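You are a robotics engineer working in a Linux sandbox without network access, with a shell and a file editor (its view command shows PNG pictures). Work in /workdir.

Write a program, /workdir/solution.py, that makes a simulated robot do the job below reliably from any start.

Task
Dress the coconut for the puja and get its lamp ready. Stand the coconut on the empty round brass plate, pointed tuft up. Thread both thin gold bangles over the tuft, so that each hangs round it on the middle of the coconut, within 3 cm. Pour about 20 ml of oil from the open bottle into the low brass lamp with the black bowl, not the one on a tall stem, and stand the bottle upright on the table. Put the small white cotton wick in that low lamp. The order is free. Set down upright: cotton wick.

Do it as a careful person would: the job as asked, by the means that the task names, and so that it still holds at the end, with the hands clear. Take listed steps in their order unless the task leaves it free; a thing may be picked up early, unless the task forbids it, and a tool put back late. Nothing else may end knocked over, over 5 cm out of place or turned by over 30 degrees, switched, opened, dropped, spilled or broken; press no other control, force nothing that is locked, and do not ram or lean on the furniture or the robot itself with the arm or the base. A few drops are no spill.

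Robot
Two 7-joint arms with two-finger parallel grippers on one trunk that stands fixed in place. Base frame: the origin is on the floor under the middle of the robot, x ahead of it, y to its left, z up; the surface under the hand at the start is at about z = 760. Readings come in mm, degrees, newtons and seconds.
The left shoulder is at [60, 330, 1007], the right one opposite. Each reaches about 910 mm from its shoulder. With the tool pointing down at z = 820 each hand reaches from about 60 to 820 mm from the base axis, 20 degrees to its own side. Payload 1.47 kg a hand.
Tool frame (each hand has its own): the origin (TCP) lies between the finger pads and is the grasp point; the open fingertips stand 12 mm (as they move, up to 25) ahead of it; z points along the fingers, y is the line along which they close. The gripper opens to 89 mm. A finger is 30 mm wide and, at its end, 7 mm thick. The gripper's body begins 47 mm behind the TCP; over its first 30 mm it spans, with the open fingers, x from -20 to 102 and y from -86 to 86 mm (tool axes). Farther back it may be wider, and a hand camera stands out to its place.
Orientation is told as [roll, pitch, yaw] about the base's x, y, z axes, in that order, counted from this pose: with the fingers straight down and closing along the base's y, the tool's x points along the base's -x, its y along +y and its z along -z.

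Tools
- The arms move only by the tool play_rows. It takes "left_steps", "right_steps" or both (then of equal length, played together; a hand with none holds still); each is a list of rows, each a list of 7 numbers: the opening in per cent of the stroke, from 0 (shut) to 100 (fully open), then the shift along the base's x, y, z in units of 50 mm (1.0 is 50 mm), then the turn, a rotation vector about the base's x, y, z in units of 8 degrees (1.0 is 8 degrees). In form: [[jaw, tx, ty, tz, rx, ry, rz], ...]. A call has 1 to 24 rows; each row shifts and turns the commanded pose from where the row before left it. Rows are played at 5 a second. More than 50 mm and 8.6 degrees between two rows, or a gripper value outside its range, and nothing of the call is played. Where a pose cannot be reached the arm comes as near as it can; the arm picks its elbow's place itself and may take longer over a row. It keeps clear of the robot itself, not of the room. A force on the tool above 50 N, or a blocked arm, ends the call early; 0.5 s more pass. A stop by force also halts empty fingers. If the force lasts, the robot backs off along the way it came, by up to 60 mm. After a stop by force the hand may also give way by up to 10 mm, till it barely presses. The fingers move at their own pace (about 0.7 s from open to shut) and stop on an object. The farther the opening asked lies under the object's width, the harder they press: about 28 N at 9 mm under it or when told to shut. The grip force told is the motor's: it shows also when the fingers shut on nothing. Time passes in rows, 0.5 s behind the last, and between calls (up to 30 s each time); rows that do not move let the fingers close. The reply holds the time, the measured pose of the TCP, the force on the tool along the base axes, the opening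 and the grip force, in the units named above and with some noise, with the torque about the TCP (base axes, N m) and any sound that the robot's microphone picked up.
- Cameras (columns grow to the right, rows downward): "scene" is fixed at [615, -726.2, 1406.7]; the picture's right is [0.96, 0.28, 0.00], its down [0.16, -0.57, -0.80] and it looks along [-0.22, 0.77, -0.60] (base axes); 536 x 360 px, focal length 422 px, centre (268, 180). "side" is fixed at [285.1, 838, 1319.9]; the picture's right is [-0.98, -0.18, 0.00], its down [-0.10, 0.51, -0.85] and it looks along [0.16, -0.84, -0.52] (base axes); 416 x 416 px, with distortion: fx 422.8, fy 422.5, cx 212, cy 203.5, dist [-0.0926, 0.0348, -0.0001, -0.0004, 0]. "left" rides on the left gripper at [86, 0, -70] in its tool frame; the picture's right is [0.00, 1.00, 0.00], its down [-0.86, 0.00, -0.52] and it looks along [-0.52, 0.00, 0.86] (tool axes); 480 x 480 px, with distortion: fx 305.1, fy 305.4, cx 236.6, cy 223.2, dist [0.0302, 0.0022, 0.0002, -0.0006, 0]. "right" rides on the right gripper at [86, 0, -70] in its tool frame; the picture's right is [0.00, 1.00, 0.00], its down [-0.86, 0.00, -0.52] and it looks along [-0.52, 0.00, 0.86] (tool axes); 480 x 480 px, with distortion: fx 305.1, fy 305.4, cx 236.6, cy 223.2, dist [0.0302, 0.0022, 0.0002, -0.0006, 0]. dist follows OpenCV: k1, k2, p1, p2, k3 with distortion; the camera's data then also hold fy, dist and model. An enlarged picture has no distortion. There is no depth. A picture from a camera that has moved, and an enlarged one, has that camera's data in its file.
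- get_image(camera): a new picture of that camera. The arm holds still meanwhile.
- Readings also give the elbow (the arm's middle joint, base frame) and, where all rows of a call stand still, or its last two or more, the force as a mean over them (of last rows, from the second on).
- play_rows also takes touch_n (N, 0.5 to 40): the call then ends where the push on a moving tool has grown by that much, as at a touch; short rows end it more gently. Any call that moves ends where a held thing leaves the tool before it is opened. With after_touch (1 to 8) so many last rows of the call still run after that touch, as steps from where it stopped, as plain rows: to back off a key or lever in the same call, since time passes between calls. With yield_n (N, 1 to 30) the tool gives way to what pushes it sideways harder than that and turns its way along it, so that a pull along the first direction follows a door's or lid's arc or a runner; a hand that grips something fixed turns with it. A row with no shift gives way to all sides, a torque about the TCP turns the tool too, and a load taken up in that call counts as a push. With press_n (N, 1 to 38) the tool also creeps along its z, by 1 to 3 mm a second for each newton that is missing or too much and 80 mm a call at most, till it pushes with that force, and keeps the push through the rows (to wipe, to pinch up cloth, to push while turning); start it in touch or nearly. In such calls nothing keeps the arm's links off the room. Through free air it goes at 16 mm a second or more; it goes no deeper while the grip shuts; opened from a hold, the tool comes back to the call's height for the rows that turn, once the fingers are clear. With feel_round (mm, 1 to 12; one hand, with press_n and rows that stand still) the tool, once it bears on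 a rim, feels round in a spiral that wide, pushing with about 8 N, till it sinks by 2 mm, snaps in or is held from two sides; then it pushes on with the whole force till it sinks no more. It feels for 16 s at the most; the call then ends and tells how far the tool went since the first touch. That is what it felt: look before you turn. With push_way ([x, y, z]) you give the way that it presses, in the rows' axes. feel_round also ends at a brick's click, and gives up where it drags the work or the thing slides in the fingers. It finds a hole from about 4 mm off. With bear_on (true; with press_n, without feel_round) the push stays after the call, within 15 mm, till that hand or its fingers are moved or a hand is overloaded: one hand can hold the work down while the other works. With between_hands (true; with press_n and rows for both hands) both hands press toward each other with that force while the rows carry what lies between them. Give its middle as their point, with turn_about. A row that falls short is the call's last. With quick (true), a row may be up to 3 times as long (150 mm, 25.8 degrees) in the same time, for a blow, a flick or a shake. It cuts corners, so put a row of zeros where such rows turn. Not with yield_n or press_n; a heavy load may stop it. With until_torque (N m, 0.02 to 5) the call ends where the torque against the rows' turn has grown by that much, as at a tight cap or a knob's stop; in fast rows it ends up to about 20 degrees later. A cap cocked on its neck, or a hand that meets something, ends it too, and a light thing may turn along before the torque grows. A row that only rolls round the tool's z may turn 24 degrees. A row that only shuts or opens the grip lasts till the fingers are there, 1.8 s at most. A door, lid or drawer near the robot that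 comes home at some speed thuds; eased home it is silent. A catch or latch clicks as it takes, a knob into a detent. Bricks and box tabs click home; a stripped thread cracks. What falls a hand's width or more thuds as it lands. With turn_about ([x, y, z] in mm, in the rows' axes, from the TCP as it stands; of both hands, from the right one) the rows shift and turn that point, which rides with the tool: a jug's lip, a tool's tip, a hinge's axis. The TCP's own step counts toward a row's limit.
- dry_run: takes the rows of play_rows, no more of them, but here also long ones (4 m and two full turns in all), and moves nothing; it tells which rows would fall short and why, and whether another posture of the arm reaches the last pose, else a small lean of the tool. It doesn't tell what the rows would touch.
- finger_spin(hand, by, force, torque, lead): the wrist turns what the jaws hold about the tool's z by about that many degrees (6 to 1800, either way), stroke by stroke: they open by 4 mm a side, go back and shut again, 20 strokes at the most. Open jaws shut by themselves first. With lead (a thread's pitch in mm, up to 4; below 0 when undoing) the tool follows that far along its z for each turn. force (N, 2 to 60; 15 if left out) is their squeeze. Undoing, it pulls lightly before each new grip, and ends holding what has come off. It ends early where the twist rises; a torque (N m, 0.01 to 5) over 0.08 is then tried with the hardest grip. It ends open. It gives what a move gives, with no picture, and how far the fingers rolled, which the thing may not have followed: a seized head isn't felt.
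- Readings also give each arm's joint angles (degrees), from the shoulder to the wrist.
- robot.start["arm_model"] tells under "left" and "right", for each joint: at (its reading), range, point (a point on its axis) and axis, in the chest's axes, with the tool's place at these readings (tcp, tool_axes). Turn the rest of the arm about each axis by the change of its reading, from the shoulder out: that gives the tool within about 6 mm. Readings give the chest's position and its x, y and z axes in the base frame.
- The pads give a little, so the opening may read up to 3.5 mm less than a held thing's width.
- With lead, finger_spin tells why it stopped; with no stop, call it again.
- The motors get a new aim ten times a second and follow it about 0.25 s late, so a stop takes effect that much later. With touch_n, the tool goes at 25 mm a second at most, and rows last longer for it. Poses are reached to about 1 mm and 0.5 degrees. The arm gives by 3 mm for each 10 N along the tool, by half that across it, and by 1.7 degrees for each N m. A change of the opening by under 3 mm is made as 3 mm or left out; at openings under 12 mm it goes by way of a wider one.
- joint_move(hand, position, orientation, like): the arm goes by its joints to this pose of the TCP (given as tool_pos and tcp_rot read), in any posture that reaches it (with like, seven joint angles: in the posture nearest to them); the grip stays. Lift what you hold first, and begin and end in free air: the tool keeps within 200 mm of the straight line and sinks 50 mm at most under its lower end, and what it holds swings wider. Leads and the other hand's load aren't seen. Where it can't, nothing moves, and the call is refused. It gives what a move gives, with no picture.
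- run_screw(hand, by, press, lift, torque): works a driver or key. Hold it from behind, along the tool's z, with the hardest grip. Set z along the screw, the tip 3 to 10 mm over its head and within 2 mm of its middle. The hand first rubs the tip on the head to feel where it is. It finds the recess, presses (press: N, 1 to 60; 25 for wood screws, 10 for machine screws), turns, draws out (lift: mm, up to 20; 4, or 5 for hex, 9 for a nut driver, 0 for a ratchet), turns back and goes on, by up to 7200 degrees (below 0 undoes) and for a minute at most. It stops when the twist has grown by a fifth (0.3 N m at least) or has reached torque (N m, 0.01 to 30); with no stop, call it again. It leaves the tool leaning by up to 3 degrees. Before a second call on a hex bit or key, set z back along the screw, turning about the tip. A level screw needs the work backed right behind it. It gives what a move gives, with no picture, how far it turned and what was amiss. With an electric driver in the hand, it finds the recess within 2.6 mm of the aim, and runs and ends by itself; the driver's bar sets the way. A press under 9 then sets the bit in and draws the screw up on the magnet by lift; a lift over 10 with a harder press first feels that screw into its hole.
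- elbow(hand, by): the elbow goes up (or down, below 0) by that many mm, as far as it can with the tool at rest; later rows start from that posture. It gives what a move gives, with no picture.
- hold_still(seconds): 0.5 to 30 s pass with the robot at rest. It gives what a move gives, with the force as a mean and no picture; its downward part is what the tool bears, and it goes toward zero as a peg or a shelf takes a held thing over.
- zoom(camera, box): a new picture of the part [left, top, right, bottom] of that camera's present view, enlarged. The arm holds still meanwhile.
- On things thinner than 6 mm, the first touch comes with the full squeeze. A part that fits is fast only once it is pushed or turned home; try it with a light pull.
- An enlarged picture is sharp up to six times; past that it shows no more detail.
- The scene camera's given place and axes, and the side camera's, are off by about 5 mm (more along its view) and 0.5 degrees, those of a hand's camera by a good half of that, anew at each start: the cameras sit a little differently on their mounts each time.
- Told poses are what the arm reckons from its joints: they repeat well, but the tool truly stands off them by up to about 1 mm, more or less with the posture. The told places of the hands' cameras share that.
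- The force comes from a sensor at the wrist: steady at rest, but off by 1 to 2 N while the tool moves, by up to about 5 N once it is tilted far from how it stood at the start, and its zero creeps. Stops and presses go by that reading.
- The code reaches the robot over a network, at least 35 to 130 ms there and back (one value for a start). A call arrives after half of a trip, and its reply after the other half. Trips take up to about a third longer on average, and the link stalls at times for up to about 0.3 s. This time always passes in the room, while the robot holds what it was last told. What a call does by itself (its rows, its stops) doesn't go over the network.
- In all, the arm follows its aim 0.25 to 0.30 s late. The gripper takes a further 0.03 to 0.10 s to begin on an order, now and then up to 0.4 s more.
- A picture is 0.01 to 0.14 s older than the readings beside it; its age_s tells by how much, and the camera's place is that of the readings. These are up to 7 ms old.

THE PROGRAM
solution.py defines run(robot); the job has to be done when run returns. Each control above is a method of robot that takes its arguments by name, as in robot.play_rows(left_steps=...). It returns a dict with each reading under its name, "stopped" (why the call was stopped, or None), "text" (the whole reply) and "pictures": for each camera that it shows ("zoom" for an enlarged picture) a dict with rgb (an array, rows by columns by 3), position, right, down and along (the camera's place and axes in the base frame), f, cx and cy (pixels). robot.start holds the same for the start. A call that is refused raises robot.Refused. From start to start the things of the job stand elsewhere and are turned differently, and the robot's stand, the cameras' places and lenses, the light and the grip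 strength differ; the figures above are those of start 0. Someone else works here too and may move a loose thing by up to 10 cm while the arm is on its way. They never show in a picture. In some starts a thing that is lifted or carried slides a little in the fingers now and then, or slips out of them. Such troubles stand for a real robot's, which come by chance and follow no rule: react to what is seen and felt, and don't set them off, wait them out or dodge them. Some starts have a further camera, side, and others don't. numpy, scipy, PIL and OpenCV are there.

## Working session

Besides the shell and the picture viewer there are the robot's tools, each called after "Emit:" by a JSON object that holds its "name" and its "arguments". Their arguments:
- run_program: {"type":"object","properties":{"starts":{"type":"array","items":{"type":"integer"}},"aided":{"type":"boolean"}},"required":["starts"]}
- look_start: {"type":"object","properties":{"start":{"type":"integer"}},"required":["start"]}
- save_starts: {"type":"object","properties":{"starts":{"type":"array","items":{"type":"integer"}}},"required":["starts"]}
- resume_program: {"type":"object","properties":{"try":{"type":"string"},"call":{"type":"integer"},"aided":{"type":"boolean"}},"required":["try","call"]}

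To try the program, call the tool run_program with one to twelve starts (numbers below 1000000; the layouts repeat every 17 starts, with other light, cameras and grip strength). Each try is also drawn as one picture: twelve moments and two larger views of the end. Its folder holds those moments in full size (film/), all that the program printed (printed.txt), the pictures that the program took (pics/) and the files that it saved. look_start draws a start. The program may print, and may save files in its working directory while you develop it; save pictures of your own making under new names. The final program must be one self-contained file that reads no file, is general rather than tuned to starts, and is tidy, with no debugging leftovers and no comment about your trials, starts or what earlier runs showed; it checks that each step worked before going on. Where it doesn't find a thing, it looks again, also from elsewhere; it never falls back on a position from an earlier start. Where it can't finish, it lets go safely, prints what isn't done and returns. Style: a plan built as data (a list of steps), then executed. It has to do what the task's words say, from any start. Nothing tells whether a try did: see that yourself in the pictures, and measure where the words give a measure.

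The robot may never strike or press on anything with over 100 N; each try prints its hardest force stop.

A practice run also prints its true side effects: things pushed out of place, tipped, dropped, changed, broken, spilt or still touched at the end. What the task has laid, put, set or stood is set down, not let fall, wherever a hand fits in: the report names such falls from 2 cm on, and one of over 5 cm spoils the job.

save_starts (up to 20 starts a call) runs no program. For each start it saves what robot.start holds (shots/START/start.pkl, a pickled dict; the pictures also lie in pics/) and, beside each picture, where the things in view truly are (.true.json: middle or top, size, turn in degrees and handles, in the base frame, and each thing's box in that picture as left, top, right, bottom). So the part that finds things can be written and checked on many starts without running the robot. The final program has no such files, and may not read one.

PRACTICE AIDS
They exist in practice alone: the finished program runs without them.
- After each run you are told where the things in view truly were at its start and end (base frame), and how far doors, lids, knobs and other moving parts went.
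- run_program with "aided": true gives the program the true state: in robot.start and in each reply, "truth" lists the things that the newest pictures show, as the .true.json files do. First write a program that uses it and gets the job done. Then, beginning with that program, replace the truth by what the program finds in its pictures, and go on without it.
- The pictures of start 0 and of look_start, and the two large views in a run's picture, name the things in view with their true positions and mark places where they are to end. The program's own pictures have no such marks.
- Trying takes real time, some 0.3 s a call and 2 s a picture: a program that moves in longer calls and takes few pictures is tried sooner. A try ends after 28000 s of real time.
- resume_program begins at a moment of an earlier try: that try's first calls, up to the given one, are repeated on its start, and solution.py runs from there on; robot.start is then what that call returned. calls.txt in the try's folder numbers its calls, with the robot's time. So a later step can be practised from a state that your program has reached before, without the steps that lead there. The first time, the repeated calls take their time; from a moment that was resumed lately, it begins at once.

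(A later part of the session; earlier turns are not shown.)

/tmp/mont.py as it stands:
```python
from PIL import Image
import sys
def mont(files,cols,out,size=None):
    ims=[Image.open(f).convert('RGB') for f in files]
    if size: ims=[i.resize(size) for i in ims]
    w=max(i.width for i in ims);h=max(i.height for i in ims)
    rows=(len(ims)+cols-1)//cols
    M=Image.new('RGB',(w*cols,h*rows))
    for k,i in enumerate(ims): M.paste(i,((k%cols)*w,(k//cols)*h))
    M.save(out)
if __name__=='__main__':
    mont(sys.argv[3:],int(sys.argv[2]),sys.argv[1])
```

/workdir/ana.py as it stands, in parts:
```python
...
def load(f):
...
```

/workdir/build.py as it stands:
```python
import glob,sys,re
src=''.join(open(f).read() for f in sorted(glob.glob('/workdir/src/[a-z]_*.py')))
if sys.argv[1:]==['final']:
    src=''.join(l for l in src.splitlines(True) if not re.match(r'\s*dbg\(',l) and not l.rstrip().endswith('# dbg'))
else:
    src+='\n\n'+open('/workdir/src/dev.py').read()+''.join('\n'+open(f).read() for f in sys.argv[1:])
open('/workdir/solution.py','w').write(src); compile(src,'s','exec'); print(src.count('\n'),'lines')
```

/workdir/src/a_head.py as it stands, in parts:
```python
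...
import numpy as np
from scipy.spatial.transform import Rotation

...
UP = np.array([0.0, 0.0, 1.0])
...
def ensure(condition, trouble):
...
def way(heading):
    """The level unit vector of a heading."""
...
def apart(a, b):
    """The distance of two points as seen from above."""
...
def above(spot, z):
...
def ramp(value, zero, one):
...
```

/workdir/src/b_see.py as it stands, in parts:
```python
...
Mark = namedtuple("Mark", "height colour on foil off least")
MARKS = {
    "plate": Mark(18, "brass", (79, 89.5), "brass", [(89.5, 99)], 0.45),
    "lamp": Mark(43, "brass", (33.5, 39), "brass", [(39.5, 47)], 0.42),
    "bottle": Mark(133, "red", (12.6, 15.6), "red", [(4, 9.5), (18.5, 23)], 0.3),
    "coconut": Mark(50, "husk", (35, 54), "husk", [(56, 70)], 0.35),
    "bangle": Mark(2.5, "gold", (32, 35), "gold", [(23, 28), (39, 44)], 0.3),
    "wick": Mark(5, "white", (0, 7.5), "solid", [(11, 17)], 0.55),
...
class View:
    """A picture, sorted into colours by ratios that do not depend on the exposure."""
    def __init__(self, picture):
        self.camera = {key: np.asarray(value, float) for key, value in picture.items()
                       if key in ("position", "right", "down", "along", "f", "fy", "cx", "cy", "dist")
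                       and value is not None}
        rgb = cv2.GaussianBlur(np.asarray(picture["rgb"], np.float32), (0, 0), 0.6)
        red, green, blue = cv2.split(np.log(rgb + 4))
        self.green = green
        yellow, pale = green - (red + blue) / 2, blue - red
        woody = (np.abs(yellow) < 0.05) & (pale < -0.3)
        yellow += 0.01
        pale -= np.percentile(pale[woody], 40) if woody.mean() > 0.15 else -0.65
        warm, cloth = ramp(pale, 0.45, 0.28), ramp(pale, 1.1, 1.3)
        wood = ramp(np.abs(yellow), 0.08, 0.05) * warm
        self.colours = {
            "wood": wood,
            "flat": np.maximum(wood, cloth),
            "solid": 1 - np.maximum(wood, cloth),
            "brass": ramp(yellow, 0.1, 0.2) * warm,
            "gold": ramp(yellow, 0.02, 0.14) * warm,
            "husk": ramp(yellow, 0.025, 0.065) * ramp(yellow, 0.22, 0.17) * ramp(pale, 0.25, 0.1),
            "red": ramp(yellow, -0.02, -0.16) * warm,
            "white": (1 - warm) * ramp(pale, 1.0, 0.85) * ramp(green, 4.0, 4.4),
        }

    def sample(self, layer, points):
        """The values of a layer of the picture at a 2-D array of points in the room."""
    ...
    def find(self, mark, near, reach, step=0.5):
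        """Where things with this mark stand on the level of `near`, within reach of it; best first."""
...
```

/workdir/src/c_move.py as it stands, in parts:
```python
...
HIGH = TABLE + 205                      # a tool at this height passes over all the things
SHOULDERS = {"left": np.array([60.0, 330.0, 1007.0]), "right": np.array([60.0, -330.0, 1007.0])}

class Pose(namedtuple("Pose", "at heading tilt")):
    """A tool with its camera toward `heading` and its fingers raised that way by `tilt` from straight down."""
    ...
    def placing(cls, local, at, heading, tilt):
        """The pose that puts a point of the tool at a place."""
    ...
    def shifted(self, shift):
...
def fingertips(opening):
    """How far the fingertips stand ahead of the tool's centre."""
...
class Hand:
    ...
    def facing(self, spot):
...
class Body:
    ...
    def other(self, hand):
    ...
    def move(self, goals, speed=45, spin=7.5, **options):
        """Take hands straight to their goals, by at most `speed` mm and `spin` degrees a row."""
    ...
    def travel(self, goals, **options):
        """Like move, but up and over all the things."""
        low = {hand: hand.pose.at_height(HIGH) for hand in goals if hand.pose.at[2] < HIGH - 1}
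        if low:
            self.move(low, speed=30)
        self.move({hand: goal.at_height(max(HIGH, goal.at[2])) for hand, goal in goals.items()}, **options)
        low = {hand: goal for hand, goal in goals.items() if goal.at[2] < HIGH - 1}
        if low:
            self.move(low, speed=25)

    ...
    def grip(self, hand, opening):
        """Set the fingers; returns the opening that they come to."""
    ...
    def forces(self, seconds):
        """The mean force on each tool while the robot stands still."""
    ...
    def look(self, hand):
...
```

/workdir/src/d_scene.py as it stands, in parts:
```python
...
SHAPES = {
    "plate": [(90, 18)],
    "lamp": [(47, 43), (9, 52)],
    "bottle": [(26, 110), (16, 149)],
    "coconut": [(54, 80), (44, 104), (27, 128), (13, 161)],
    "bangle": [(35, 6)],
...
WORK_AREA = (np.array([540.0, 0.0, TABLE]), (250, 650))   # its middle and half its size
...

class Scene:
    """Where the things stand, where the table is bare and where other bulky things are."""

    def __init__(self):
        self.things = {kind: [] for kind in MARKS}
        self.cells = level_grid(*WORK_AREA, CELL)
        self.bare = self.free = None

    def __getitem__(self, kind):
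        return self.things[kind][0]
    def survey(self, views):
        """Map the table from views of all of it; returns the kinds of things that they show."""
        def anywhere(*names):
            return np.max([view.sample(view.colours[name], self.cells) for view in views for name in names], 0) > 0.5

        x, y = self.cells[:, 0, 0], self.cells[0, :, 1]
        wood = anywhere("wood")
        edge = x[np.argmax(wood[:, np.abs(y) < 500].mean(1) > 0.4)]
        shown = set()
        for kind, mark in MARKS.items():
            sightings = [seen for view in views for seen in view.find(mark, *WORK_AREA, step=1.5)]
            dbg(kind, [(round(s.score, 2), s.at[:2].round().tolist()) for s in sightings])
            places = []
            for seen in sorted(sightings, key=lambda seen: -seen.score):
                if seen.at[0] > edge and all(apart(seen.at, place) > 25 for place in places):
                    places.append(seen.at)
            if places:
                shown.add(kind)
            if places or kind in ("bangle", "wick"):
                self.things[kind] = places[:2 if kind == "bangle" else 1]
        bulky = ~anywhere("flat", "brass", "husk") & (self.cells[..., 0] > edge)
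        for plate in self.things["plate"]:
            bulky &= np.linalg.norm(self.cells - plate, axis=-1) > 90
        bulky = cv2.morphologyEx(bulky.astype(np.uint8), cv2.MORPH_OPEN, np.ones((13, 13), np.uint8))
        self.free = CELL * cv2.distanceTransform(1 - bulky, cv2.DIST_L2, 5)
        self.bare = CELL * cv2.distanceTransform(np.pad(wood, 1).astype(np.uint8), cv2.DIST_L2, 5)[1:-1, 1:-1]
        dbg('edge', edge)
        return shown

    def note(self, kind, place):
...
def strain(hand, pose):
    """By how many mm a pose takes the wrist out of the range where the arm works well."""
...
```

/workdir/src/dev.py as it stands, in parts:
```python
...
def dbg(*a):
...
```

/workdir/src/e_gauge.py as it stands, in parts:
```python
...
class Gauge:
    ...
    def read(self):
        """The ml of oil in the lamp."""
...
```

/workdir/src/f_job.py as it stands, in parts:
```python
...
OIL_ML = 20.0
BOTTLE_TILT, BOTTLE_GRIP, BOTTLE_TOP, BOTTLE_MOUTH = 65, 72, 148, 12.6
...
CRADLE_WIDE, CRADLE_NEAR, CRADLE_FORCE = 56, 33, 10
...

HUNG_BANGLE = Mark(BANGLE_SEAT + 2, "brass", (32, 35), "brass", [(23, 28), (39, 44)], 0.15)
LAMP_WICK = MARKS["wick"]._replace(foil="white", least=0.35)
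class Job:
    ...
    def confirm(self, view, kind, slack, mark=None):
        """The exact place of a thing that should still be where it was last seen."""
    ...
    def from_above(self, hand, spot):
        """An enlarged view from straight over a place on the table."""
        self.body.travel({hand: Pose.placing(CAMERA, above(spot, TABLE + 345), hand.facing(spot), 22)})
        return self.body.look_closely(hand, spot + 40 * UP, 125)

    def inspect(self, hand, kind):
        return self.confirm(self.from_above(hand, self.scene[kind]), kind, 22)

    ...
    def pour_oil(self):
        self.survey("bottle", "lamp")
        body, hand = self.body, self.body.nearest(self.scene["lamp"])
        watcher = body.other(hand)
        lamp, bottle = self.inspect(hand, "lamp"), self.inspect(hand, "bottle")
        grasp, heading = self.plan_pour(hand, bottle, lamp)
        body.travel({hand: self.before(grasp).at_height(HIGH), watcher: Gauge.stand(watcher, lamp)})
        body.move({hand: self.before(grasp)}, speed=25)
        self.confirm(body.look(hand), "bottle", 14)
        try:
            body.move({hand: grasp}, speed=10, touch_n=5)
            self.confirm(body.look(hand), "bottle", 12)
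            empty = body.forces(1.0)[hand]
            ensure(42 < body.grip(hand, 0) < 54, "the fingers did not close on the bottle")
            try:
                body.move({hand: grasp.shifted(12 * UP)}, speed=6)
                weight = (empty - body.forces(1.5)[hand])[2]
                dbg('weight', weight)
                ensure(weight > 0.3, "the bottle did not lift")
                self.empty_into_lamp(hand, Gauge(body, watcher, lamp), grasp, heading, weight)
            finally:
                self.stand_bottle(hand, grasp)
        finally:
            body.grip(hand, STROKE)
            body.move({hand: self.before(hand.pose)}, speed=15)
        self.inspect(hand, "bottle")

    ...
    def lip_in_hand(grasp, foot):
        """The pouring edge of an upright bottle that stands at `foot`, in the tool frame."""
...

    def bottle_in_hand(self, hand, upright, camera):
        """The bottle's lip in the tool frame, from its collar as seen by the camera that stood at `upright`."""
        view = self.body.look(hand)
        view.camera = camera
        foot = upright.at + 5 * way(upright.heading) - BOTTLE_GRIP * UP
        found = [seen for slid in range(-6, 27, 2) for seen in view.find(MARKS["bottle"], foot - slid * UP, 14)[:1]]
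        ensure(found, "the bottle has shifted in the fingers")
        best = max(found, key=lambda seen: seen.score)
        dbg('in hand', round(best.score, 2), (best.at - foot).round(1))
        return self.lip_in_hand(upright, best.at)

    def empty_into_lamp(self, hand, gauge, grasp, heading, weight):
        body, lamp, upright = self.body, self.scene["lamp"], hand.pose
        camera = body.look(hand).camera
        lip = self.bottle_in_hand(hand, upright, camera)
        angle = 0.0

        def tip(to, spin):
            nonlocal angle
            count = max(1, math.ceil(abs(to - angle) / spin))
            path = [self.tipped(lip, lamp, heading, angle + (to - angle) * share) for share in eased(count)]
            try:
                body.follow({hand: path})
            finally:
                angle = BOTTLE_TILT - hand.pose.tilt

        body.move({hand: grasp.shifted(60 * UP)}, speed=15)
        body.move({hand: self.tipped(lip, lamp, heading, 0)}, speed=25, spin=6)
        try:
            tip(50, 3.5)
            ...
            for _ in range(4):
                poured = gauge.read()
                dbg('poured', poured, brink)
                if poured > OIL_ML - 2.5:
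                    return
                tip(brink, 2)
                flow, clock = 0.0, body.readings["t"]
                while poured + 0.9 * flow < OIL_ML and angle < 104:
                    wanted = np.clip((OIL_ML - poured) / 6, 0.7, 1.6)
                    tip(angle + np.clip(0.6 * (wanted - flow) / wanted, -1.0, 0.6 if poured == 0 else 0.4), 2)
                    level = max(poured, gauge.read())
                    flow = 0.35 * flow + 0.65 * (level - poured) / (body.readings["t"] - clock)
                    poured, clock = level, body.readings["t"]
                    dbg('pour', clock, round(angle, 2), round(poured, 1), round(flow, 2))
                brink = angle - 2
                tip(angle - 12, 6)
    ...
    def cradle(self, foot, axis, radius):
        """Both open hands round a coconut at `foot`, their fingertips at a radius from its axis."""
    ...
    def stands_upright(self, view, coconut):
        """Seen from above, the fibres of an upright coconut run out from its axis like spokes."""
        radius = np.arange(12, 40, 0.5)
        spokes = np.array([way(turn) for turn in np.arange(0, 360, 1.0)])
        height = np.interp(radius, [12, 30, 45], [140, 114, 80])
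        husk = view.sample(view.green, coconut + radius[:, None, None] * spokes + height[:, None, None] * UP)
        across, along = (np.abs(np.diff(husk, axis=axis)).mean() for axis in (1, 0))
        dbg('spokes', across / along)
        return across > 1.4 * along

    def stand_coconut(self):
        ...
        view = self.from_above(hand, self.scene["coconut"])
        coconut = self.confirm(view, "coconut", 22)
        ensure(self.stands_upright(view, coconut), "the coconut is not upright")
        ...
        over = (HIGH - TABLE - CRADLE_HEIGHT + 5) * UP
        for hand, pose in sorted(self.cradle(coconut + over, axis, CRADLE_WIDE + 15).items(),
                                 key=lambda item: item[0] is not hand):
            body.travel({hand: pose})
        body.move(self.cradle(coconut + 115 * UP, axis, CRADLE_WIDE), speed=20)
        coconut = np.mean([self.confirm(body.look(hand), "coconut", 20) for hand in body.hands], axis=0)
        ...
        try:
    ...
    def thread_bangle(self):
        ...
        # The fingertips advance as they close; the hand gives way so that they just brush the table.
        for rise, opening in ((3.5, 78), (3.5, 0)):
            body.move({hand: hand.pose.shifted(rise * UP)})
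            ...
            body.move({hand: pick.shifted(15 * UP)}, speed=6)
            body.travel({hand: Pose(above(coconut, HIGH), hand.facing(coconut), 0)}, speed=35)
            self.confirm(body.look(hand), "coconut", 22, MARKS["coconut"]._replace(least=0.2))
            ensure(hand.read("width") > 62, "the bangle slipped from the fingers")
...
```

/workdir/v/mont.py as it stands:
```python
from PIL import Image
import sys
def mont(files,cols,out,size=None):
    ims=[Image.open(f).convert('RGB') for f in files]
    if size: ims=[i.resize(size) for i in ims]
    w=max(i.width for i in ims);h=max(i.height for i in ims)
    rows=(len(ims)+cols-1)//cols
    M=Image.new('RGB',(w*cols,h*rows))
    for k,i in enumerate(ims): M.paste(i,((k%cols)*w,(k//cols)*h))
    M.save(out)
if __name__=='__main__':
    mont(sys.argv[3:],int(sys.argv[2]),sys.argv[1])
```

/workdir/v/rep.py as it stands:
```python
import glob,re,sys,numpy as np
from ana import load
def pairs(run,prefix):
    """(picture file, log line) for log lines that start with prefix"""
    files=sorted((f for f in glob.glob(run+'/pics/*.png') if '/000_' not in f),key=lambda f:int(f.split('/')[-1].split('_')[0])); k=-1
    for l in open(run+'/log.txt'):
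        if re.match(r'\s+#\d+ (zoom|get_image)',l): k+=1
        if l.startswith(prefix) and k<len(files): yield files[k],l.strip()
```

View /tmp/o.png

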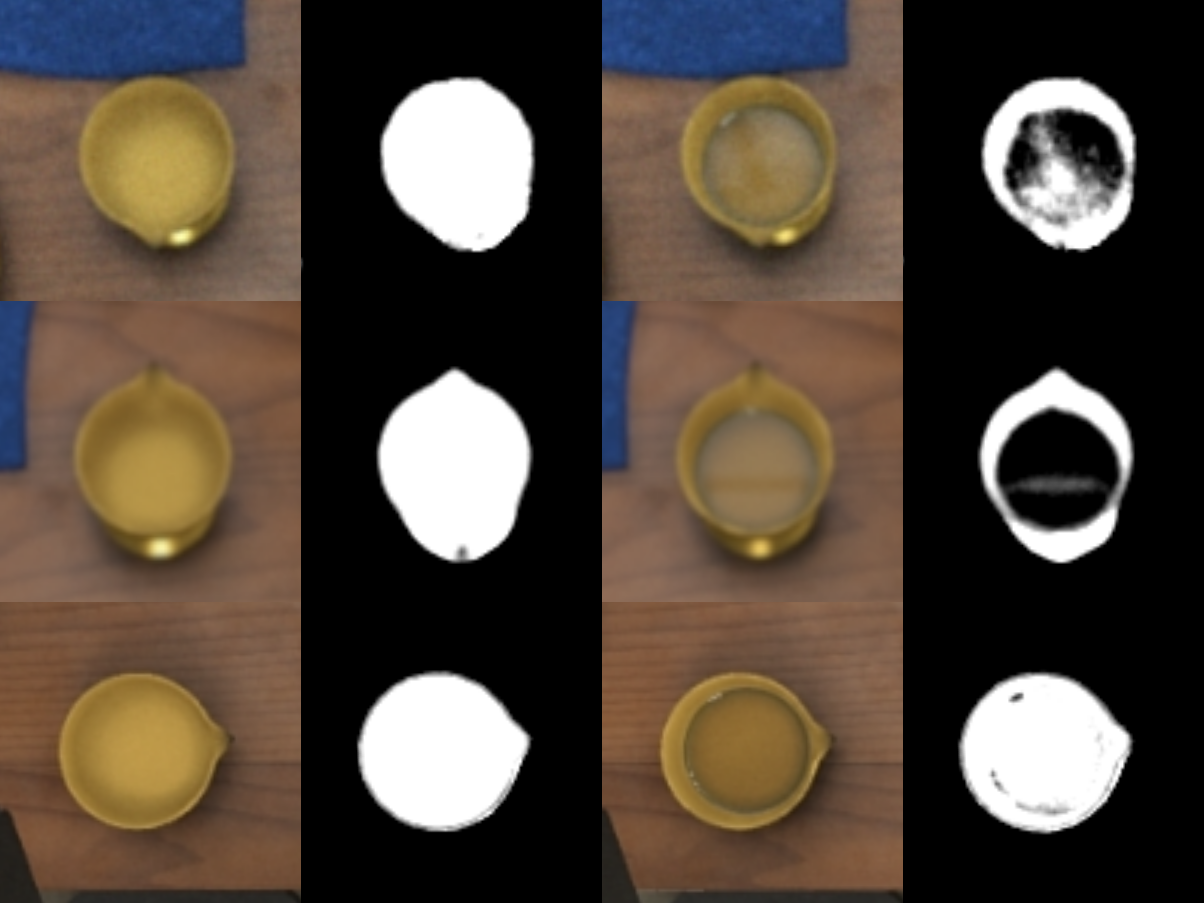

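```bash
cd /workdir && cat > /tmp/c2.py <<'E'
import json,glob
for s in range(17):
    T={}
    for f in glob.glob(f'shots/{s}/pics/*.true.json'):
        for t in json.load(open(f))['things']:
            c=t.get('centre',t.get('top')); T[(t['name'],round(c[0]),round(c[1]))]=round(c[2])
    print(s,'; '.join(f"{n.replace('brass ','')[:16]} {x},{y}" for (n,x,y),z in sorted(T.items())))
E
python3 /tmp/c2.py; python3 - <<'E'
import json
print(json.dumps(json.load(open('/workdir/shots/0/pics/000_scene.true.json')))[:1500])
E
```

```text
0 flower plate 545,-20; coconut 473,178; cotton wick 547,286; gold bangle 485,-191; gold bangle 525,370; kubera lamp 590,-200; lamp oil bottle 647,-316; low lamp 584,-200; oil bottle cap 650,-420; puja table 770,0
1 flower plate 545,30; coconut 580,383; cotton wick 569,515; gold bangle 473,240; gold bangle 487,-137; kubera lamp 641,-263; lamp oil bottle 481,-489; low lamp 647,-263; puja table 770,50
2 flower plate 545,30; coconut 580,200; cotton wick 397,415; gold bangle 433,-141; gold bangle 512,398; kubera lamp 421,-298; lamp oil bottle 569,-323; low lamp 421,-304; puja table 770,50
3 flower plate 485,7; coconut 560,274; cotton wick 545,381; gold bangle 408,-211; gold bangle 433,361; kubera lamp 446,-347; lamp oil bottle 470,-475; low lamp 445,-353; oil bottle cap 650,-370; puja table 770,50
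4 flower plate 545,30; coconut 529,201; cotton wick 630,363; gold bangle 418,-161; gold bangle 475,333; kubera lamp 554,-294; lamp oil bottle 426,-397; low lamp 550,-290; oil bottle cap 650,-370; puja table 770,50; rubber key tag 761,47
5 flower plate 495,-20; coconut 530,150; cotton wick 463,230; gold bangle 385,322; gold bangle 393,-233; kubera lamp 540,-200; lamp oil bottle 409,-338; low lamp 534,-200; oil bottle cap 600,-420; puja table 720,0
6 flower plate 545,30; cash box 745,605; cash box lid 746,605; cash box lock 702,605; coconut 580,200; cotton wick 538,370; gold bangle 421,-221; gold bangle 440,211; kubera lamp 535,-171; lamp oil bottle 431,-437; low lamp 534,-166; puja table 770,50
7 flower plate 545,-70; coconut 578,129; cotton wick 499,258; gold bangle 428,198; gold bangle 559,-330; kubera lamp 429,-345; lamp oil bottle 441,-512; low lamp 425,-350; puja table 770,-50
8 flower plate 495,30; coconut 530,200; cotton wick 520,377; gold bangle 375,254; gold bangle 382,-275; kubera lamp 388,-155; lamp oil bottle 576,-306; low lamp 389,-161; puja table 720,50; rose petal 649,397; rose petal 677,360
9 flower plate 595,-20; coconut 512,159; cotton wick 653,458; gold bangle 438,-100; gold bangle 466,330; kubera lamp 596,-405; lamp oil bottle 469,-322; low lamp 592,-410; puja table 820,0; right table draw 600,-280
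10 flower plate 545,-20; cash box lid 746,555; cash box lock 702,555; coconut 571,185; cotton wick 499,328; gold bangle 435,140; gold bangle 473,-179; kubera lamp 558,-347; lamp oil bottle 541,-448; low lamp 561,-342; puja table 770,0
11 flower plate 595,30; coconut 581,327; cotton wick 646,421; gold bangle 447,241; gold bangle 456,-187; kubera lamp 563,-147; lamp oil bottle 622,-279; low lamp 562,-141; puja table 820,50
12 flower plate 495,-20; coconut 492,145; cotton wick 339,419; gold bangle 363,244; gold bangle 370,-262; kubera lamp 535,-177; lamp oil bottle 439,-348; low lamp 540,-179; oil bottle cap 600,-420; puja table 720,0; rubber key tag 711,-3
13 flower plate 545,-20; coconut 580,150; cotton wick 505,306; gold bangle 395,114; gold bangle 440,-212; kubera lamp 557,-196; lamp oil bottle 510,-372; low lamp 562,-198; puja table 770,0
14 flower plate 487,-9; coconut 528,364; cotton wick 390,291; gold bangle 346,172; gold bangle 404,-273; kubera lamp 529,-245; lamp oil bottle 509,-377; low lamp 523,-246; oil bottle cap 600,-420; puja table 720,0
15 flower plate 495,30; coconut 523,276; cotton wick 373,446; gold bangle 383,308; gold bangle 554,-186; kubera lamp 395,-237; lamp oil bottle 675,-369; low lamp 390,-239; puja table 720,50
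16 flower plate 545,-20; coconut 580,150; cotton wick 371,398; gold bangle 436,227; gold bangle 497,-194; kubera lamp 640,-319; lamp oil bottle 461,-283; low lamp 640,-325; oil bottle cap 650,-420; puja table 770,0
{"time_s": 0.0, "things": [{"name": "coconut", "centre": [473.0, 178.0, 838.0], "size": [108.0, 105.0, 156.0], "yaw": 100.0, "tilt": 0, "foot_top_z": [760.0, 916.0], "box": [292, 118, 336, 179]}, {"name": "brass flower plate", "centre": [545.0, -20.0, 769.0], "size": [180.0, 177.0, 18.0], "yaw": -90.0, "tilt": 0, "foot_top_z": [760.0, 778.0], "box": [286, 197, 368, 254]}, {"name": "gold bangle", "centre": [525.0, 370.0, 762.0], "size": [70.0, 70.0, 6.0], "yaw": 53.0, "tilt": 0, "foot_top_z": [759.0, 765.0], "box": [331, 133, 353, 145]}, {"name": "gold bangle", "centre": [485.0, -191.0, 762.0], "size": [70.0, 70.0, 6.0], "yaw": 9.0, "tilt": 0, "foot_top_z": [759.0, 765.0], "box": [264, 266, 298, 293]}, {"name": "lamp oil bottle", "centre": [647.0, -316.0, 834.0], "size": [50.0, 50.0, 148.0], "yaw": -137.0, "tilt": 0, "foot_top_z": [760.0, 908.0], "box": [342, 296, 381, 360]}, {"name": "low brass lamp", "centre": [584.0, -200.0, 781.0], "size": [78.0, 88.0, 43.0], "yaw": -90.0, "tilt": 0, "foot_top_z": [760.0, 803.0], "box": [309, 264, 357, 309]}, {"name": "puja table", "top": [770.0, 0.0, 760.0], "size": [1360.0, 780.0], "yaw": -90.0}, {"name": "cotton wick", "centre": [547.0, 286.0, 774.0], "size": [16.0, 16.0, 28.0], "yaw": 120.0, "tilt": 0, "foot_top_z": [760.0, 788.0], "box": [343, 147, 349, 157]}, {"name": "kubera lamp", "top": [590.0, -200.0, 782.0], "size": [44.0, 44.0], "yaw": -90.0}, {"name": "oil bottle cap", "centre": [650.0, -420.0, 767.0], "size": [31.0, 31.0, 14.
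```

```bash
cd /workdir && python3 v/mont.py /tmp/o.png 4 $(for s in 0 1 2 3 4 5 6 7 8 9 10 11 12 13 14 15 16; do ls shots/$s/pics/000_scene.png; done); python3 -c "
from PIL import Image
i=Image.open('/tmp/o.png'); print(i.size)"
```

```text
(2144, 1800)
```

View /tmp/o.png

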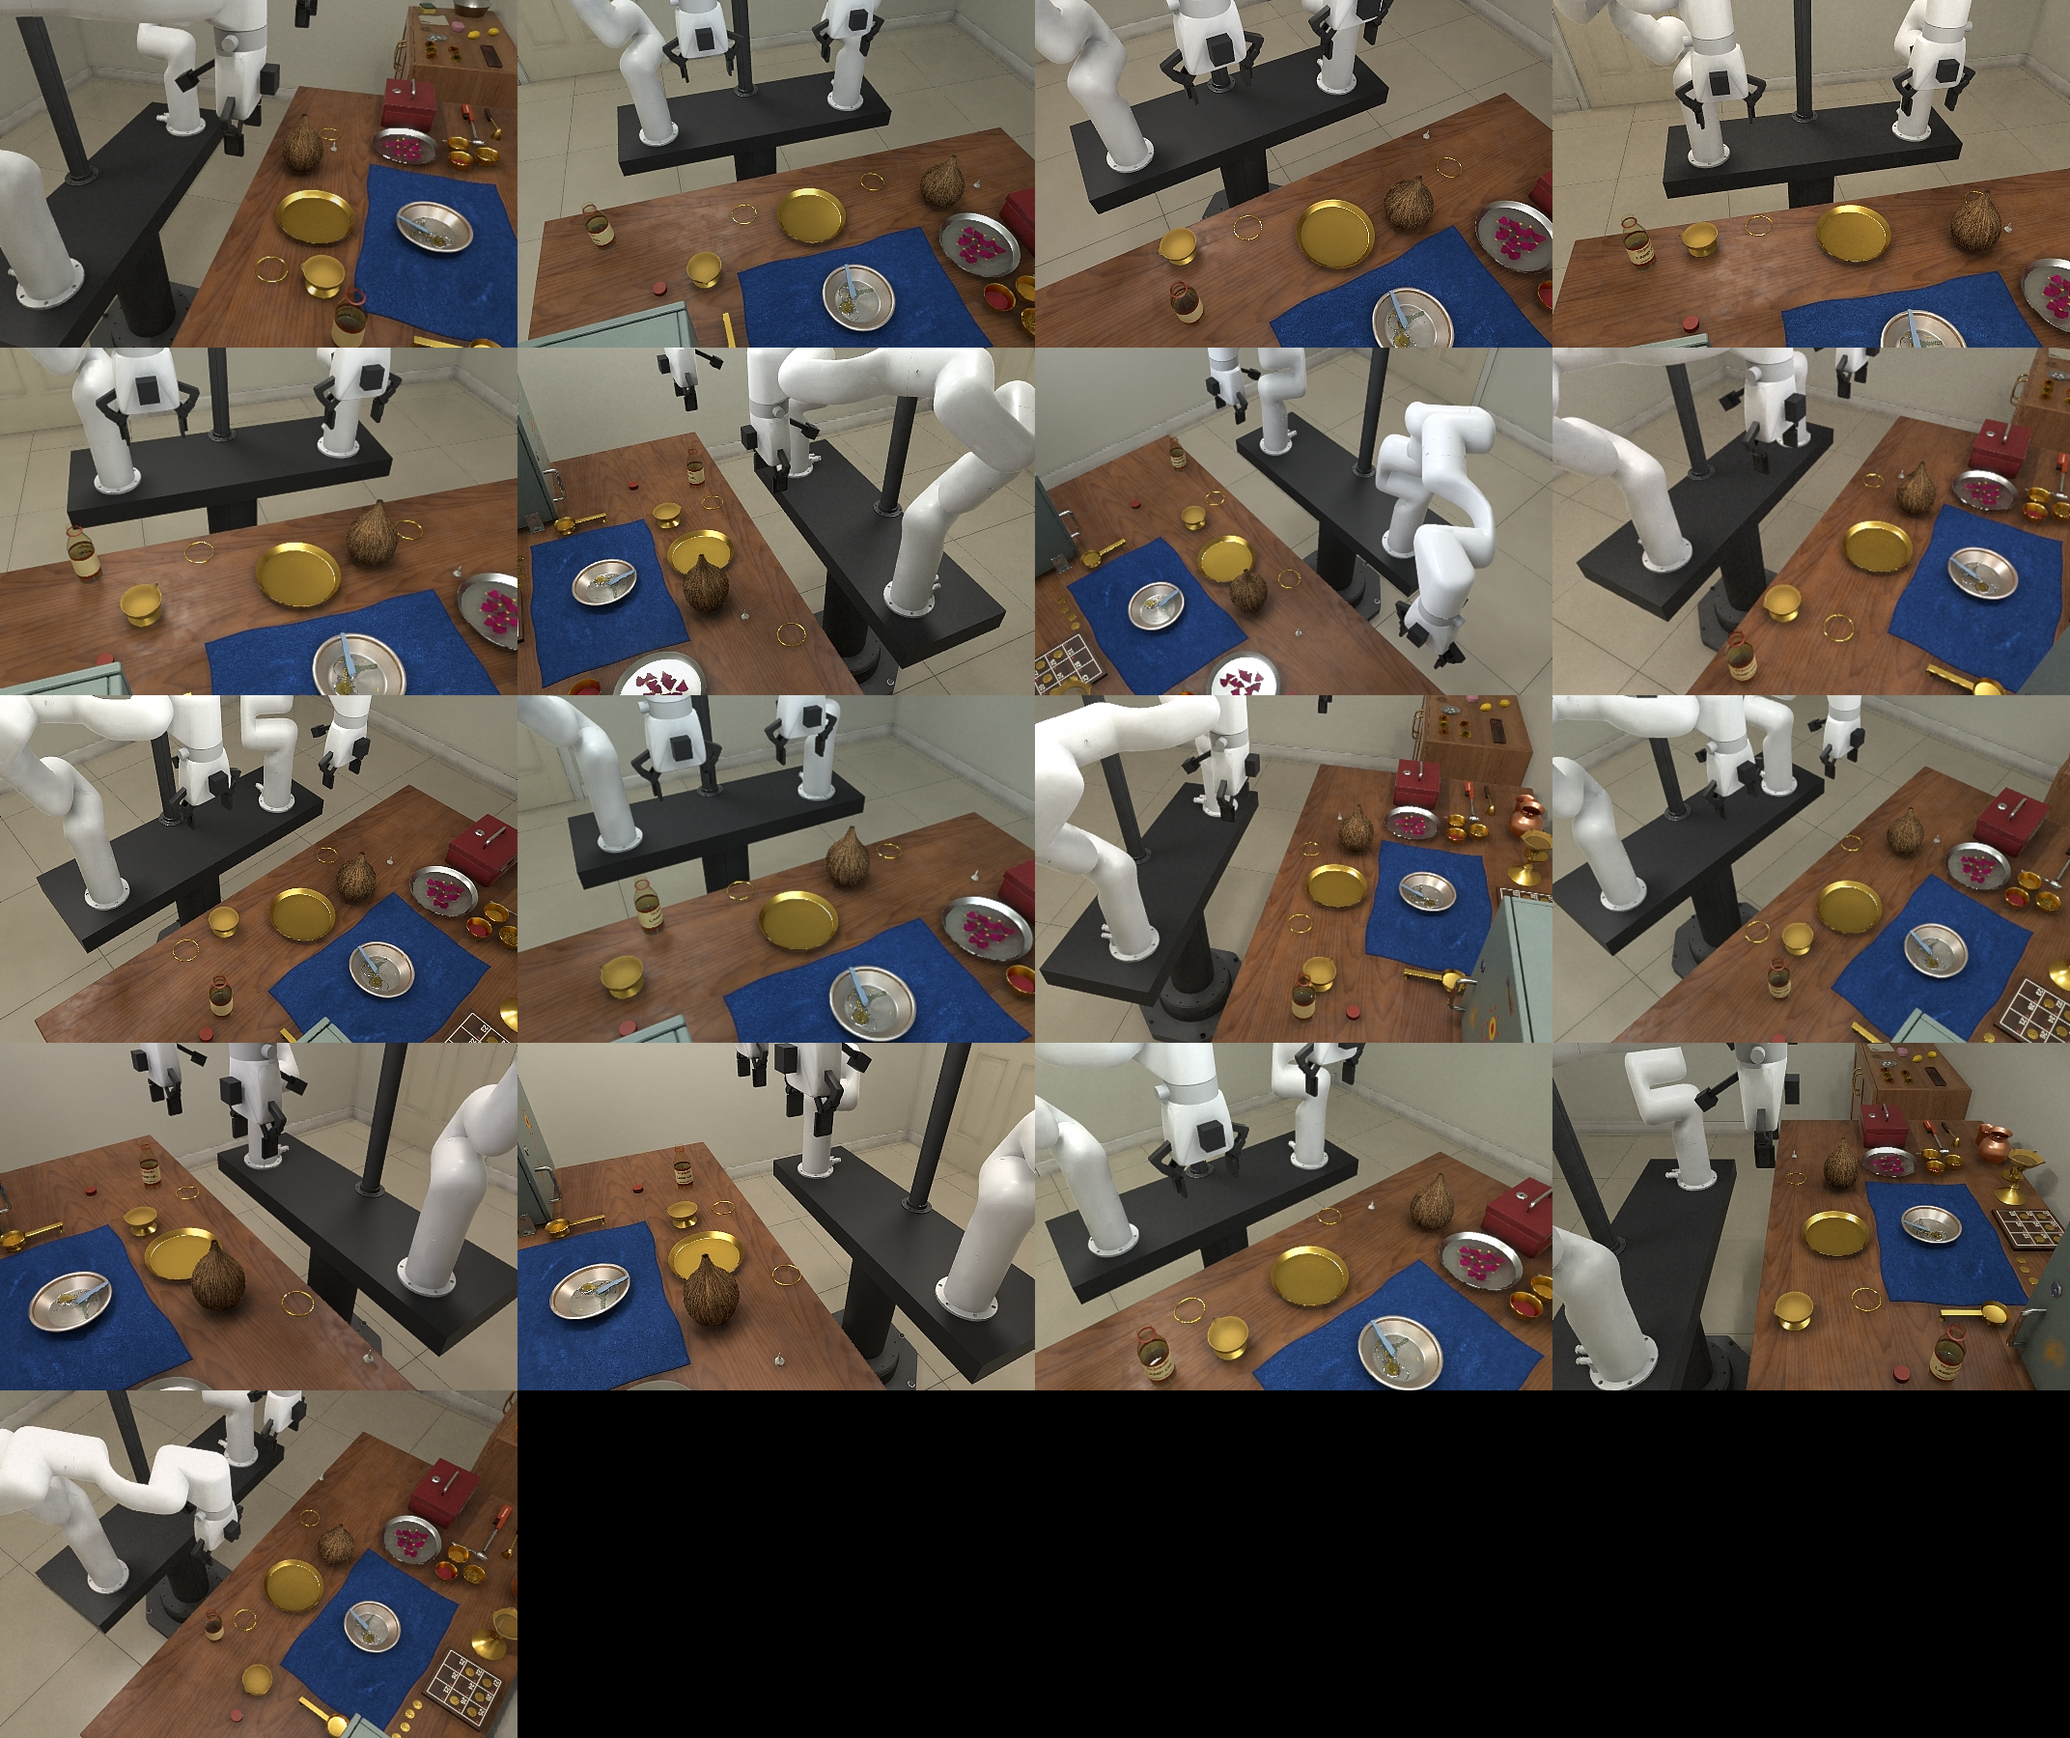

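```bash
cd /workdir && python3 - <<'E'
import re
p='src/b_see.py'; s=open(p).read()
s=s.replace('''"lamp": Mark(43, "brass", (33.5, 39), "brass", [(39.5, 47)], 0.42),''','''"lamp": Mark(43, "dish", (33.5, 39), "dish", [(39.5, 47)], 0.42),''')
s=s.replace('''        wood = ramp(np.abs(yellow), 0.08, 0.05) * warm
''','''        wood = ramp(np.abs(yellow), 0.08, 0.05) * warm
        brass = ramp(yellow, 0.1, 0.2) * warm
        husk = ramp(yellow, 0.025, 0.065) * ramp(yellow, 0.22, 0.17) * ramp(pale, 0.25, 0.1)
        pool = binary_erosion(binary_fill_holes(brass > 0.5)) * (1 - husk)
''')
s=s.replace('''            "brass": ramp(yellow, 0.1, 0.2) * warm,
''','''            "brass": brass,
            "dish": np.maximum(brass, pool),
''')
s=s.replace('''            "husk": ramp(yellow, 0.025, 0.065) * ramp(yellow, 0.22, 0.17) * ramp(pale, 0.25, 0.1),
''','''            "husk": husk,
''')
open(p,'w').write(s)
p='src/a_head.py'; s=open(p).read()
s=s.replace("from scipy.spatial","from scipy.ndimage import binary_erosion, binary_fill_holes\nfrom scipy.spatial")
open(p,'w').write(s)
E
cat > /tmp/c3.py <<'E'
import sys; sys.path.insert(0,'/workdir'); sys.path.insert(0,'/workdir/v')
from ana import *
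from rep import pairs
import re
exec(open('src/a_head.py').read()+open('src/b_see.py').read())
for run in ('012_start0','012_start1','012_start8'):
    fs=sorted(glob.glob(f'runs/{run}/pics/*_right.png')+glob.glob(f'runs/{run}/pics/*_left.png'))
    sv=[f for f in fs if load(f)['position'][2]>1170]
    for f in sv[2:4]+sv[-6:]:
        V=View(load(f)); print(run,f[-13:],[(round(g.score,2),g.at[:2].round().tolist()) for g in V.find(MARKS['lamp']._replace(least=.2),np.array([540,0,760.]),(250,650),1.5)])
    for f,l in pairs('runs/'+run,'confirm coconut'):
        if 'zoom' not in f: continue
        p=load(f); V=View(p); c=np.array([float(v) for v in re.findall(r'-?\d+\.\d*',l.split(']')[0])])
        g=V.find(MARKS['coconut'],c,26)
        if not g: print(f,'none'); continue
        o=[]
        for off in (0,5,10,20,40):
            coconut=g[0].at+[off,0,0]
            radius = np.arange(12, 48, 0.5)
            spokes = np.array([way(turn) for turn in np.arange(0, 360, 1.0)])
            height = np.interp(radius, [12, 30, 45, 52], [140, 114, 85, 60])
            husk = V.sample(V.green, coconut + radius[:, None, None] * spokes + height[:, None, None] * UP)
            a,b=(np.median(np.abs(np.diff(husk, axis=axis))) for axis in (1, 0))
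            o.append(round(float(a/b),2))
        print(f[-22:],round(g[0].score,2),o)
E
python3 /tmp/c3.py
```

```text
012_start0 005_right.png [(0.62, [586.0, -204.0])]
012_start0 /025_left.png [(0.21, [519.0, 358.0])]
012_start0 /323_left.png []
012_start0 324_right.png [(0.35, [582.0, -222.0]), (0.23, [644.0, -308.0]), (0.23, [486.0, -214.0])]
012_start0 /329_left.png [(0.27, [488.0, 165.0])]
012_start0 330_right.png [(0.61, [585.0, -204.0])]
012_start0 /332_left.png []
012_start0 333_right.png [(0.36, [582.0, -222.0]), (0.23, [486.0, -214.0]), (0.22, [642.0, -308.0])]
art0/pics/156_zoom.png 0.88 [3.25, 2.96, 2.25, 1.22, 1.6]
art0/pics/170_zoom.png 0.88 [3.24, 3.03, 2.24, 1.24, 1.62]
art0/pics/184_zoom.png 0.88 [3.28, 2.98, 2.26, 1.2, 1.63]
art0/pics/198_zoom.png 0.88 [3.33, 2.97, 2.21, 1.18, 1.61]
art0/pics/209_zoom.png 0.88 [3.24, 3.05, 2.28, 1.25, 1.63]
art0/pics/237_zoom.png 0.72 [1.83, 1.76, 1.42, 1.17, 1.37]
art0/pics/242_zoom.png 0.7 [1.82, 1.73, 1.41, 1.18, 1.43]
art0/pics/248_zoom.png 0.72 [1.75, 1.72, 1.4, 1.17, 1.4]
art0/pics/253_zoom.png 0.72 [1.83, 1.72, 1.4, 1.15, 1.41]
art0/pics/259_zoom.png 0.71 [1.84, 1.74, 1.44, 1.19, 1.37]
012_start1 /004_left.png []
012_start1 005_right.png [(0.52, [638.0, -262.0])]
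012_start1 /314_left.png []
012_start1 315_right.png [(0.57, [639.0, -266.0])]
012_start1 /320_left.png [(0.37, [612.0, 404.0])]
012_start1 321_right.png [(0.42, [636.0, -264.0])]
012_start1 /323_left.png []
012_start1 324_right.png [(0.57, [639.0, -266.0])]
art1/pics/129_zoom.png 0.89 [3.19, 2.93, 2.2, 1.19, 1.5]
art1/pics/149_zoom.png 0.89 [3.12, 2.93, 2.19, 1.21, 1.44]
art1/pics/163_zoom.png 0.84 [3.03, 2.93, 2.28, 1.28, 1.33]
art1/pics/181_zoom.png 0.88 [3.13, 2.88, 2.22, 1.2, 1.49]
art1/pics/197_zoom.png 0.89 [3.11, 2.91, 2.24, 1.22, 1.5]
012_start8 005_right.png [(0.78, [387.0, -152.0])]
012_start8 /108_left.png []
012_start8 /335_left.png [(0.28, [552.0, 184.0])]
012_start8 336_right.png [(0.77, [386.0, -152.0])]
012_start8 /344_left.png [(0.29, [552.0, 184.0])]
012_start8 345_right.png [(0.77, [387.0, -153.0])]
012_start8 /352_left.png [(0.28, [552.0, 184.0])]
012_start8 353_right.png [(0.77, [386.0, -152.0])]
art8/pics/114_zoom.png 0.86 [3.19, 2.8, 2.12, 1.24, 1.35]
art8/pics/128_zoom.png 0.85 [3.22, 2.72, 2.03, 1.2, 1.39]
art8/pics/143_zoom.png 0.85 [3.2, 2.74, 2.05, 1.21, 1.4]
art8/pics/157_zoom.png 0.84 [3.23, 2.76, 2.1, 1.23, 1.37]
art8/pics/169_zoom.png 0.83 [3.18, 2.79, 2.16, 1.22, 1.34]
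art8/pics/188_zoom.png 0.82 [3.24, 2.74, 2.09, 1.23, 1.38]
art8/pics/216_zoom.png 0.7 [2.12, 1.89, 1.58, 1.17, 1.45]
art8/pics/242_zoom.png 0.69 [2.08, 1.9, 1.61, 1.19, 1.42]
art8/pics/271_zoom.png 0.59 [1.92, 1.8, 1.59, 1.21, 1.39]
art8/pics/284_zoom.png 0.6 [1.97, 1.83, 1.58, 1.2, 1.4]
art8/pics/297_zoom.png 0.6 [1.94, 1.82, 1.58, 1.22, 1.39]
```

```bash
cd /workdir && python3 - <<'E'
s=open('/tmp/c3.py').read()
s=s.replace("for f in sv[2:4]+sv[-6:]:","for f in []:")
s=s.replace("a,b=(np.median(np.abs(np.diff(husk, axis=axis))) for axis in (1, 0))\n            o.append(round(float(a/b),2))",
"a,b=(np.median(np.abs(np.diff(husk, axis=axis)),axis=1)[:len(radius)-1] for axis in (1, 0))\n            o.append(round(float(np.percentile(a/b,75)),2)); \n            if off==0 and f[-12:-9] in('156','237','271'): print((a/b)[::3].round(1))")
open('/tmp/c3.py','w').write(s)
E
python3 /tmp/c3.py | awk 'NR%2==1 || /^\[/'
```

```text
[1.4 1.4 1.5 2.  2.7 2.9 3.4 3.1 3.5 4.  4.  4.1 4.1 5.1 4.1 5.6 4.7 4.5
art0/pics/156_zoom.png 0.88 [4.28, 3.94, 3.03, 2.23, 2.38]
art0/pics/184_zoom.png 0.88 [4.53, 4.04, 3.12, 2.18, 2.36]
art0/pics/209_zoom.png 0.88 [4.3, 4.08, 3.18, 2.29, 2.33]
[0.9 1.3 1.5 1.9 1.8 2.5 2.6 2.5 2.4 2.1 2.1 0.4 0.5 0.1 0.5 1.7 4.  4.1
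 3.4 3.6 3.2 3.3 5.2 4.9]
art0/pics/242_zoom.png 0.7 [3.2, 2.22, 2.1, 1.94, 1.98]
art0/pics/253_zoom.png 0.72 [3.13, 2.16, 2.06, 2.1, 2.06]
art1/pics/129_zoom.png 0.89 [4.39, 3.92, 2.97, 2.2, 2.03]
art1/pics/163_zoom.png 0.84 [4.05, 3.96, 3.15, 1.94, 2.3]
art1/pics/197_zoom.png 0.89 [4.26, 3.91, 3.2, 2.19, 2.14]
art8/pics/128_zoom.png 0.85 [4.5, 3.84, 2.96, 2.17, 2.02]
art8/pics/157_zoom.png 0.84 [4.58, 3.96, 3.02, 2.2, 2.14]
art8/pics/188_zoom.png 0.82 [4.65, 3.97, 3.05, 2.01, 2.11]
art8/pics/242_zoom.png 0.69 [3.23, 2.32, 2.35, 2.09, 2.07]
[1.  1.  1.2 1.8 1.9 2.7 2.9 2.5 2.9 3.  2.8 2.3 0.6 0.3 0.2 0.3 0.6 2.4
 4.8 4.7 3.6 3.6 5.4 5.3]
art8/pics/284_zoom.png 0.6 [3.45, 2.07, 2.36, 2.08, 1.89]
```

```bash
cd /workdir && python3 - <<'E'
p='src/b_see.py'; s=open(p).read()
a=s.index('    "lamp": Mark'); b=s.index('    "coconut": Mark'); c=s.index('    "bangle": Mark')
s=s[:a]+s[b:c]+s[a:b]+s[c:]
open(p,'w').write(s)

p='src/d_scene.py'; s=open(p).read()
old=s[s.index("        shown = set()\n"):s.index("        bulky = ~anywhere")]
new='''        shown = []
        for kind, mark in MARKS.items():
            sightings = [seen for view in views for seen in view.find(mark, *WORK_AREA, step=1.5)]
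            dbg(kind, [(round(s.score, 2), s.at[:2].round().tolist()) for s in sightings])
            places = []
            for seen in sorted(sightings, key=lambda seen: -seen.score):
                if (seen.at[0] > edge and len(places) < (2 if kind == "bangle" else 1)
                        and not any(overlap(kind, seen.at, *other) for other in shown)):
                    places.append(seen.at)
                    shown.append((kind, seen.at))
            if places or kind in ("bangle", "wick"):
                self.things[kind] = places
'''
s=s.replace(old,new).replace("        return shown\n","        return {kind for kind, _ in shown}\n")
s=s.replace('''class Scene:
''','''def overlap(kind, place, other_kind, other_place):
    """Whether two things could not both stand at these places."""
    room = SHAPES[kind][0][0] + SHAPES[other_kind][0][0] - 25
    return apart(place, other_place) < room and {kind, other_kind} != {"coconut", "plate"}


class Scene:
''')
open(p,'w').write(s)

p='src/c_move.py'; s=open(p).read()
s=s.replace('''        """Like move, but up and over all the things."""
''','''        """Like move, but up and over all the things; an idle hand makes way."""
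        if len(goals) == 1:
            (hand, goal), = goals.items()
            idle = self.other(hand)
            lacking = ELBOW_ROOM - idle.side * (idle.pose.at[1] - goal.at[1])
            if lacking > 0:
                goals = {hand: goal, idle: idle.pose.shifted(lacking * way(90 * idle.side))}
''')
s=s.replace('''SHOULDERS = {''','''ELBOW_ROOM = 380                        # how far to the side an idle hand keeps from a working one
SHOULDERS = {''')
open(p,'w').write(s)

p='src/f_job.py'; s=open(p).read()
s=s.replace("spot + 40 * UP, 125)","spot + 40 * UP, 145)")
s=s.replace("self.confirm(self.from_above(hand, self.scene[kind]), kind, 22)","self.confirm(self.from_above(hand, self.scene[kind]), kind, 40)")
# bottle in hand
old=s[s.index("    def bottle_in_hand"):s.index("        angle = 0.0\n")]
new='''    def collar_in_hand(self, hand, grasp, camera):
        """Where the held bottle would stand, by its collar, if the hand and its camera were at the grasp."""
        view = self.body.look(hand)
        view.camera = camera
        found = [seen for slid in range(-6, 27, 2)
                 for seen in view.find(HELD_BOTTLE, self.foot_in(grasp) - slid * UP, 16)[:1]]
        ensure(found, "the bottle has shifted in the fingers")
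        best = max(found, key=lambda seen: seen.score)
        dbg('in hand', round(best.score, 2), (best.at - self.foot_in(grasp)).round(1))
        return best.at

    @staticmethod
    def foot_in(grasp):
        return grasp.at + 5 * way(grasp.heading) - BOTTLE_GRIP * UP

    def empty_into_lamp(self, hand, gauge, grasp, heading, weight, held_lip):
        body, lamp = self.body, self.scene["lamp"]
        lip = held_lip()
'''
s=s.replace(old,new)
s=s.replace("            lip = self.bottle_in_hand(hand, upright, camera)\n","            lip = held_lip()\n")
s=s.replace('''            try:
                body.move({hand: grasp.shifted(12 * UP)}, speed=6)
''','''            camera = body.look(hand).camera
            offset = self.foot_in(grasp) - self.collar_in_hand(hand, grasp, camera)

            def held_lip():
                return self.lip_in_hand(grasp, self.collar_in_hand(hand, grasp, camera) + offset)

            try:
                body.move({hand: grasp.shifted(12 * UP)}, speed=6)
''')
s=s.replace("grasp, heading, weight)\n            finally","grasp, heading, weight, held_lip)\n            finally")
s=s.replace('''                    wanted = np.clip((OIL_ML - poured) / 6, 0.7, 1.6)
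                    tip(angle + np.clip(0.6 * (wanted - flow) / wanted, -1.0, 0.6 if poured == 0 else 0.4), 2)
''','''                    tip(angle + (np.clip(0.2 * (1.4 - flow), -0.3, 0.25) if poured else 0.5), 2)
''')
s=s.replace('''HUNG_BANGLE =''','''HELD_BOTTLE = MARKS["bottle"]._replace(off=[(5, 11.5), (16.5, 21)])
HUNG_BANGLE =''')
# upright
s=s.replace("radius = np.arange(12, 40, 0.5)","radius = np.arange(17, 27, 0.5)")
s=s.replace("np.interp(radius, [12, 30, 45], [140, 114, 80])","np.interp(radius, [12, 30], [140, 114])")
s=s.replace("(np.abs(np.diff(husk, axis=axis)).mean() for axis in (1, 0))","(np.median(np.abs(np.diff(husk, axis=axis))) for axis in (1, 0))")
s=s.replace("across > 1.4 * along","across > 1.3 * along")
s=s.replace('self.confirm(view, "coconut", 22)','self.confirm(view, "coconut", 30)')
s=s.replace('''        for hand, pose in sorted(self.cradle(coconut + over, axis, CRADLE_WIDE + 15).items(),
                                 key=lambda item: item[0] is not hand):
            body.travel({hand: pose})
''','''        body.travel(self.cradle(coconut + over, axis, CRADLE_WIDE + 15))
''')
# bangle
s=s.replace("((3.5, 78), (3.5, 0))","((2.5, 78), (2.5, 0))")
s=s.replace('''            body.travel({hand: Pose(above(coconut, HIGH), hand.facing(coconut), 0)}, speed=35)
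''','''            ring = fingertips(width) * UP
            over = min((Pose.placing(ring, above(coconut, HIGH - 15), hand.facing(coconut), tilt) for tilt in (0, 8, 16)),
                       key=lambda pose: strain(hand, pose) + 2 * pose.tilt)
            body.travel({hand: over}, speed=35)
''')
open(p,'w').write(s)
E
cat > src/weigh.py <<'E'
def _weigh(job, hand, tag):
    body = job.body; out = []
    low = hand.pose
    for k in range(8):
        body.grip(hand, 62); a = body.forces(1.0)[hand][2]; body.grip(hand, 0)
        body.move({hand: low.shifted(8*UP)}, speed=8); b = body.forces(1.0)[hand][2]
        body.move({hand: low}, speed=8)
        out += [round(float(a),3), round(float(b),3)]
    body.grip(hand, 62); out.append(round(float(body.forces(1.0)[hand][2]),3)); body.grip(hand, 0)
    o = np.array(out); w = (o[:-1:2] + o[2::2])/2 - o[1::2]
    dbg('WEIGH', tag, round(w.mean(),4), round(w.std(),4), out)
_e = Job.empty_into_lamp
def _e2(self, hand, gauge, grasp, *a):
    self.body.move({hand: grasp}, speed=6); _weigh(self, hand, 'before'); self.body.move({hand: grasp.shifted(12*UP)}, speed=6)
    _e(self, hand, gauge, grasp, *a)
    _s(self, hand, grasp); self.body.move({hand: grasp}); _weigh(self, hand, 'after'); dbg('final gauge', gauge.read())
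    self.body.move({hand: grasp.shifted(8*UP)}, speed=6)
_s = Job.stand_bottle
Job.empty_into_lamp = _e2
E
mkdir -p hooks; mv src/weigh.py hooks/; python3 build.py hooks/weigh.py; python3 - <<'E'
exec(open('/workdir/src/a_head.py').read()+open('/workdir/src/b_see.py').read()+open('/workdir/src/c_move.py').read()+open('/workdir/src/d_scene.py').read())
class H: shoulder=SHOULDERS['left']
for d in (560,600,640,690,740):
    c=H.shoulder+d*way(0)
    print(d,[round(strain(H,Pose.placing(19*UP,above(c,HIGH-15),0,t))) for t in (0,8,16)])
E
```

```text
999 lines
560 [0, 0, 0]
600 [0, 0, 0]
640 [33, 0, 0]
690 [81, 45, 8]
740 [129, 93, 56]
```

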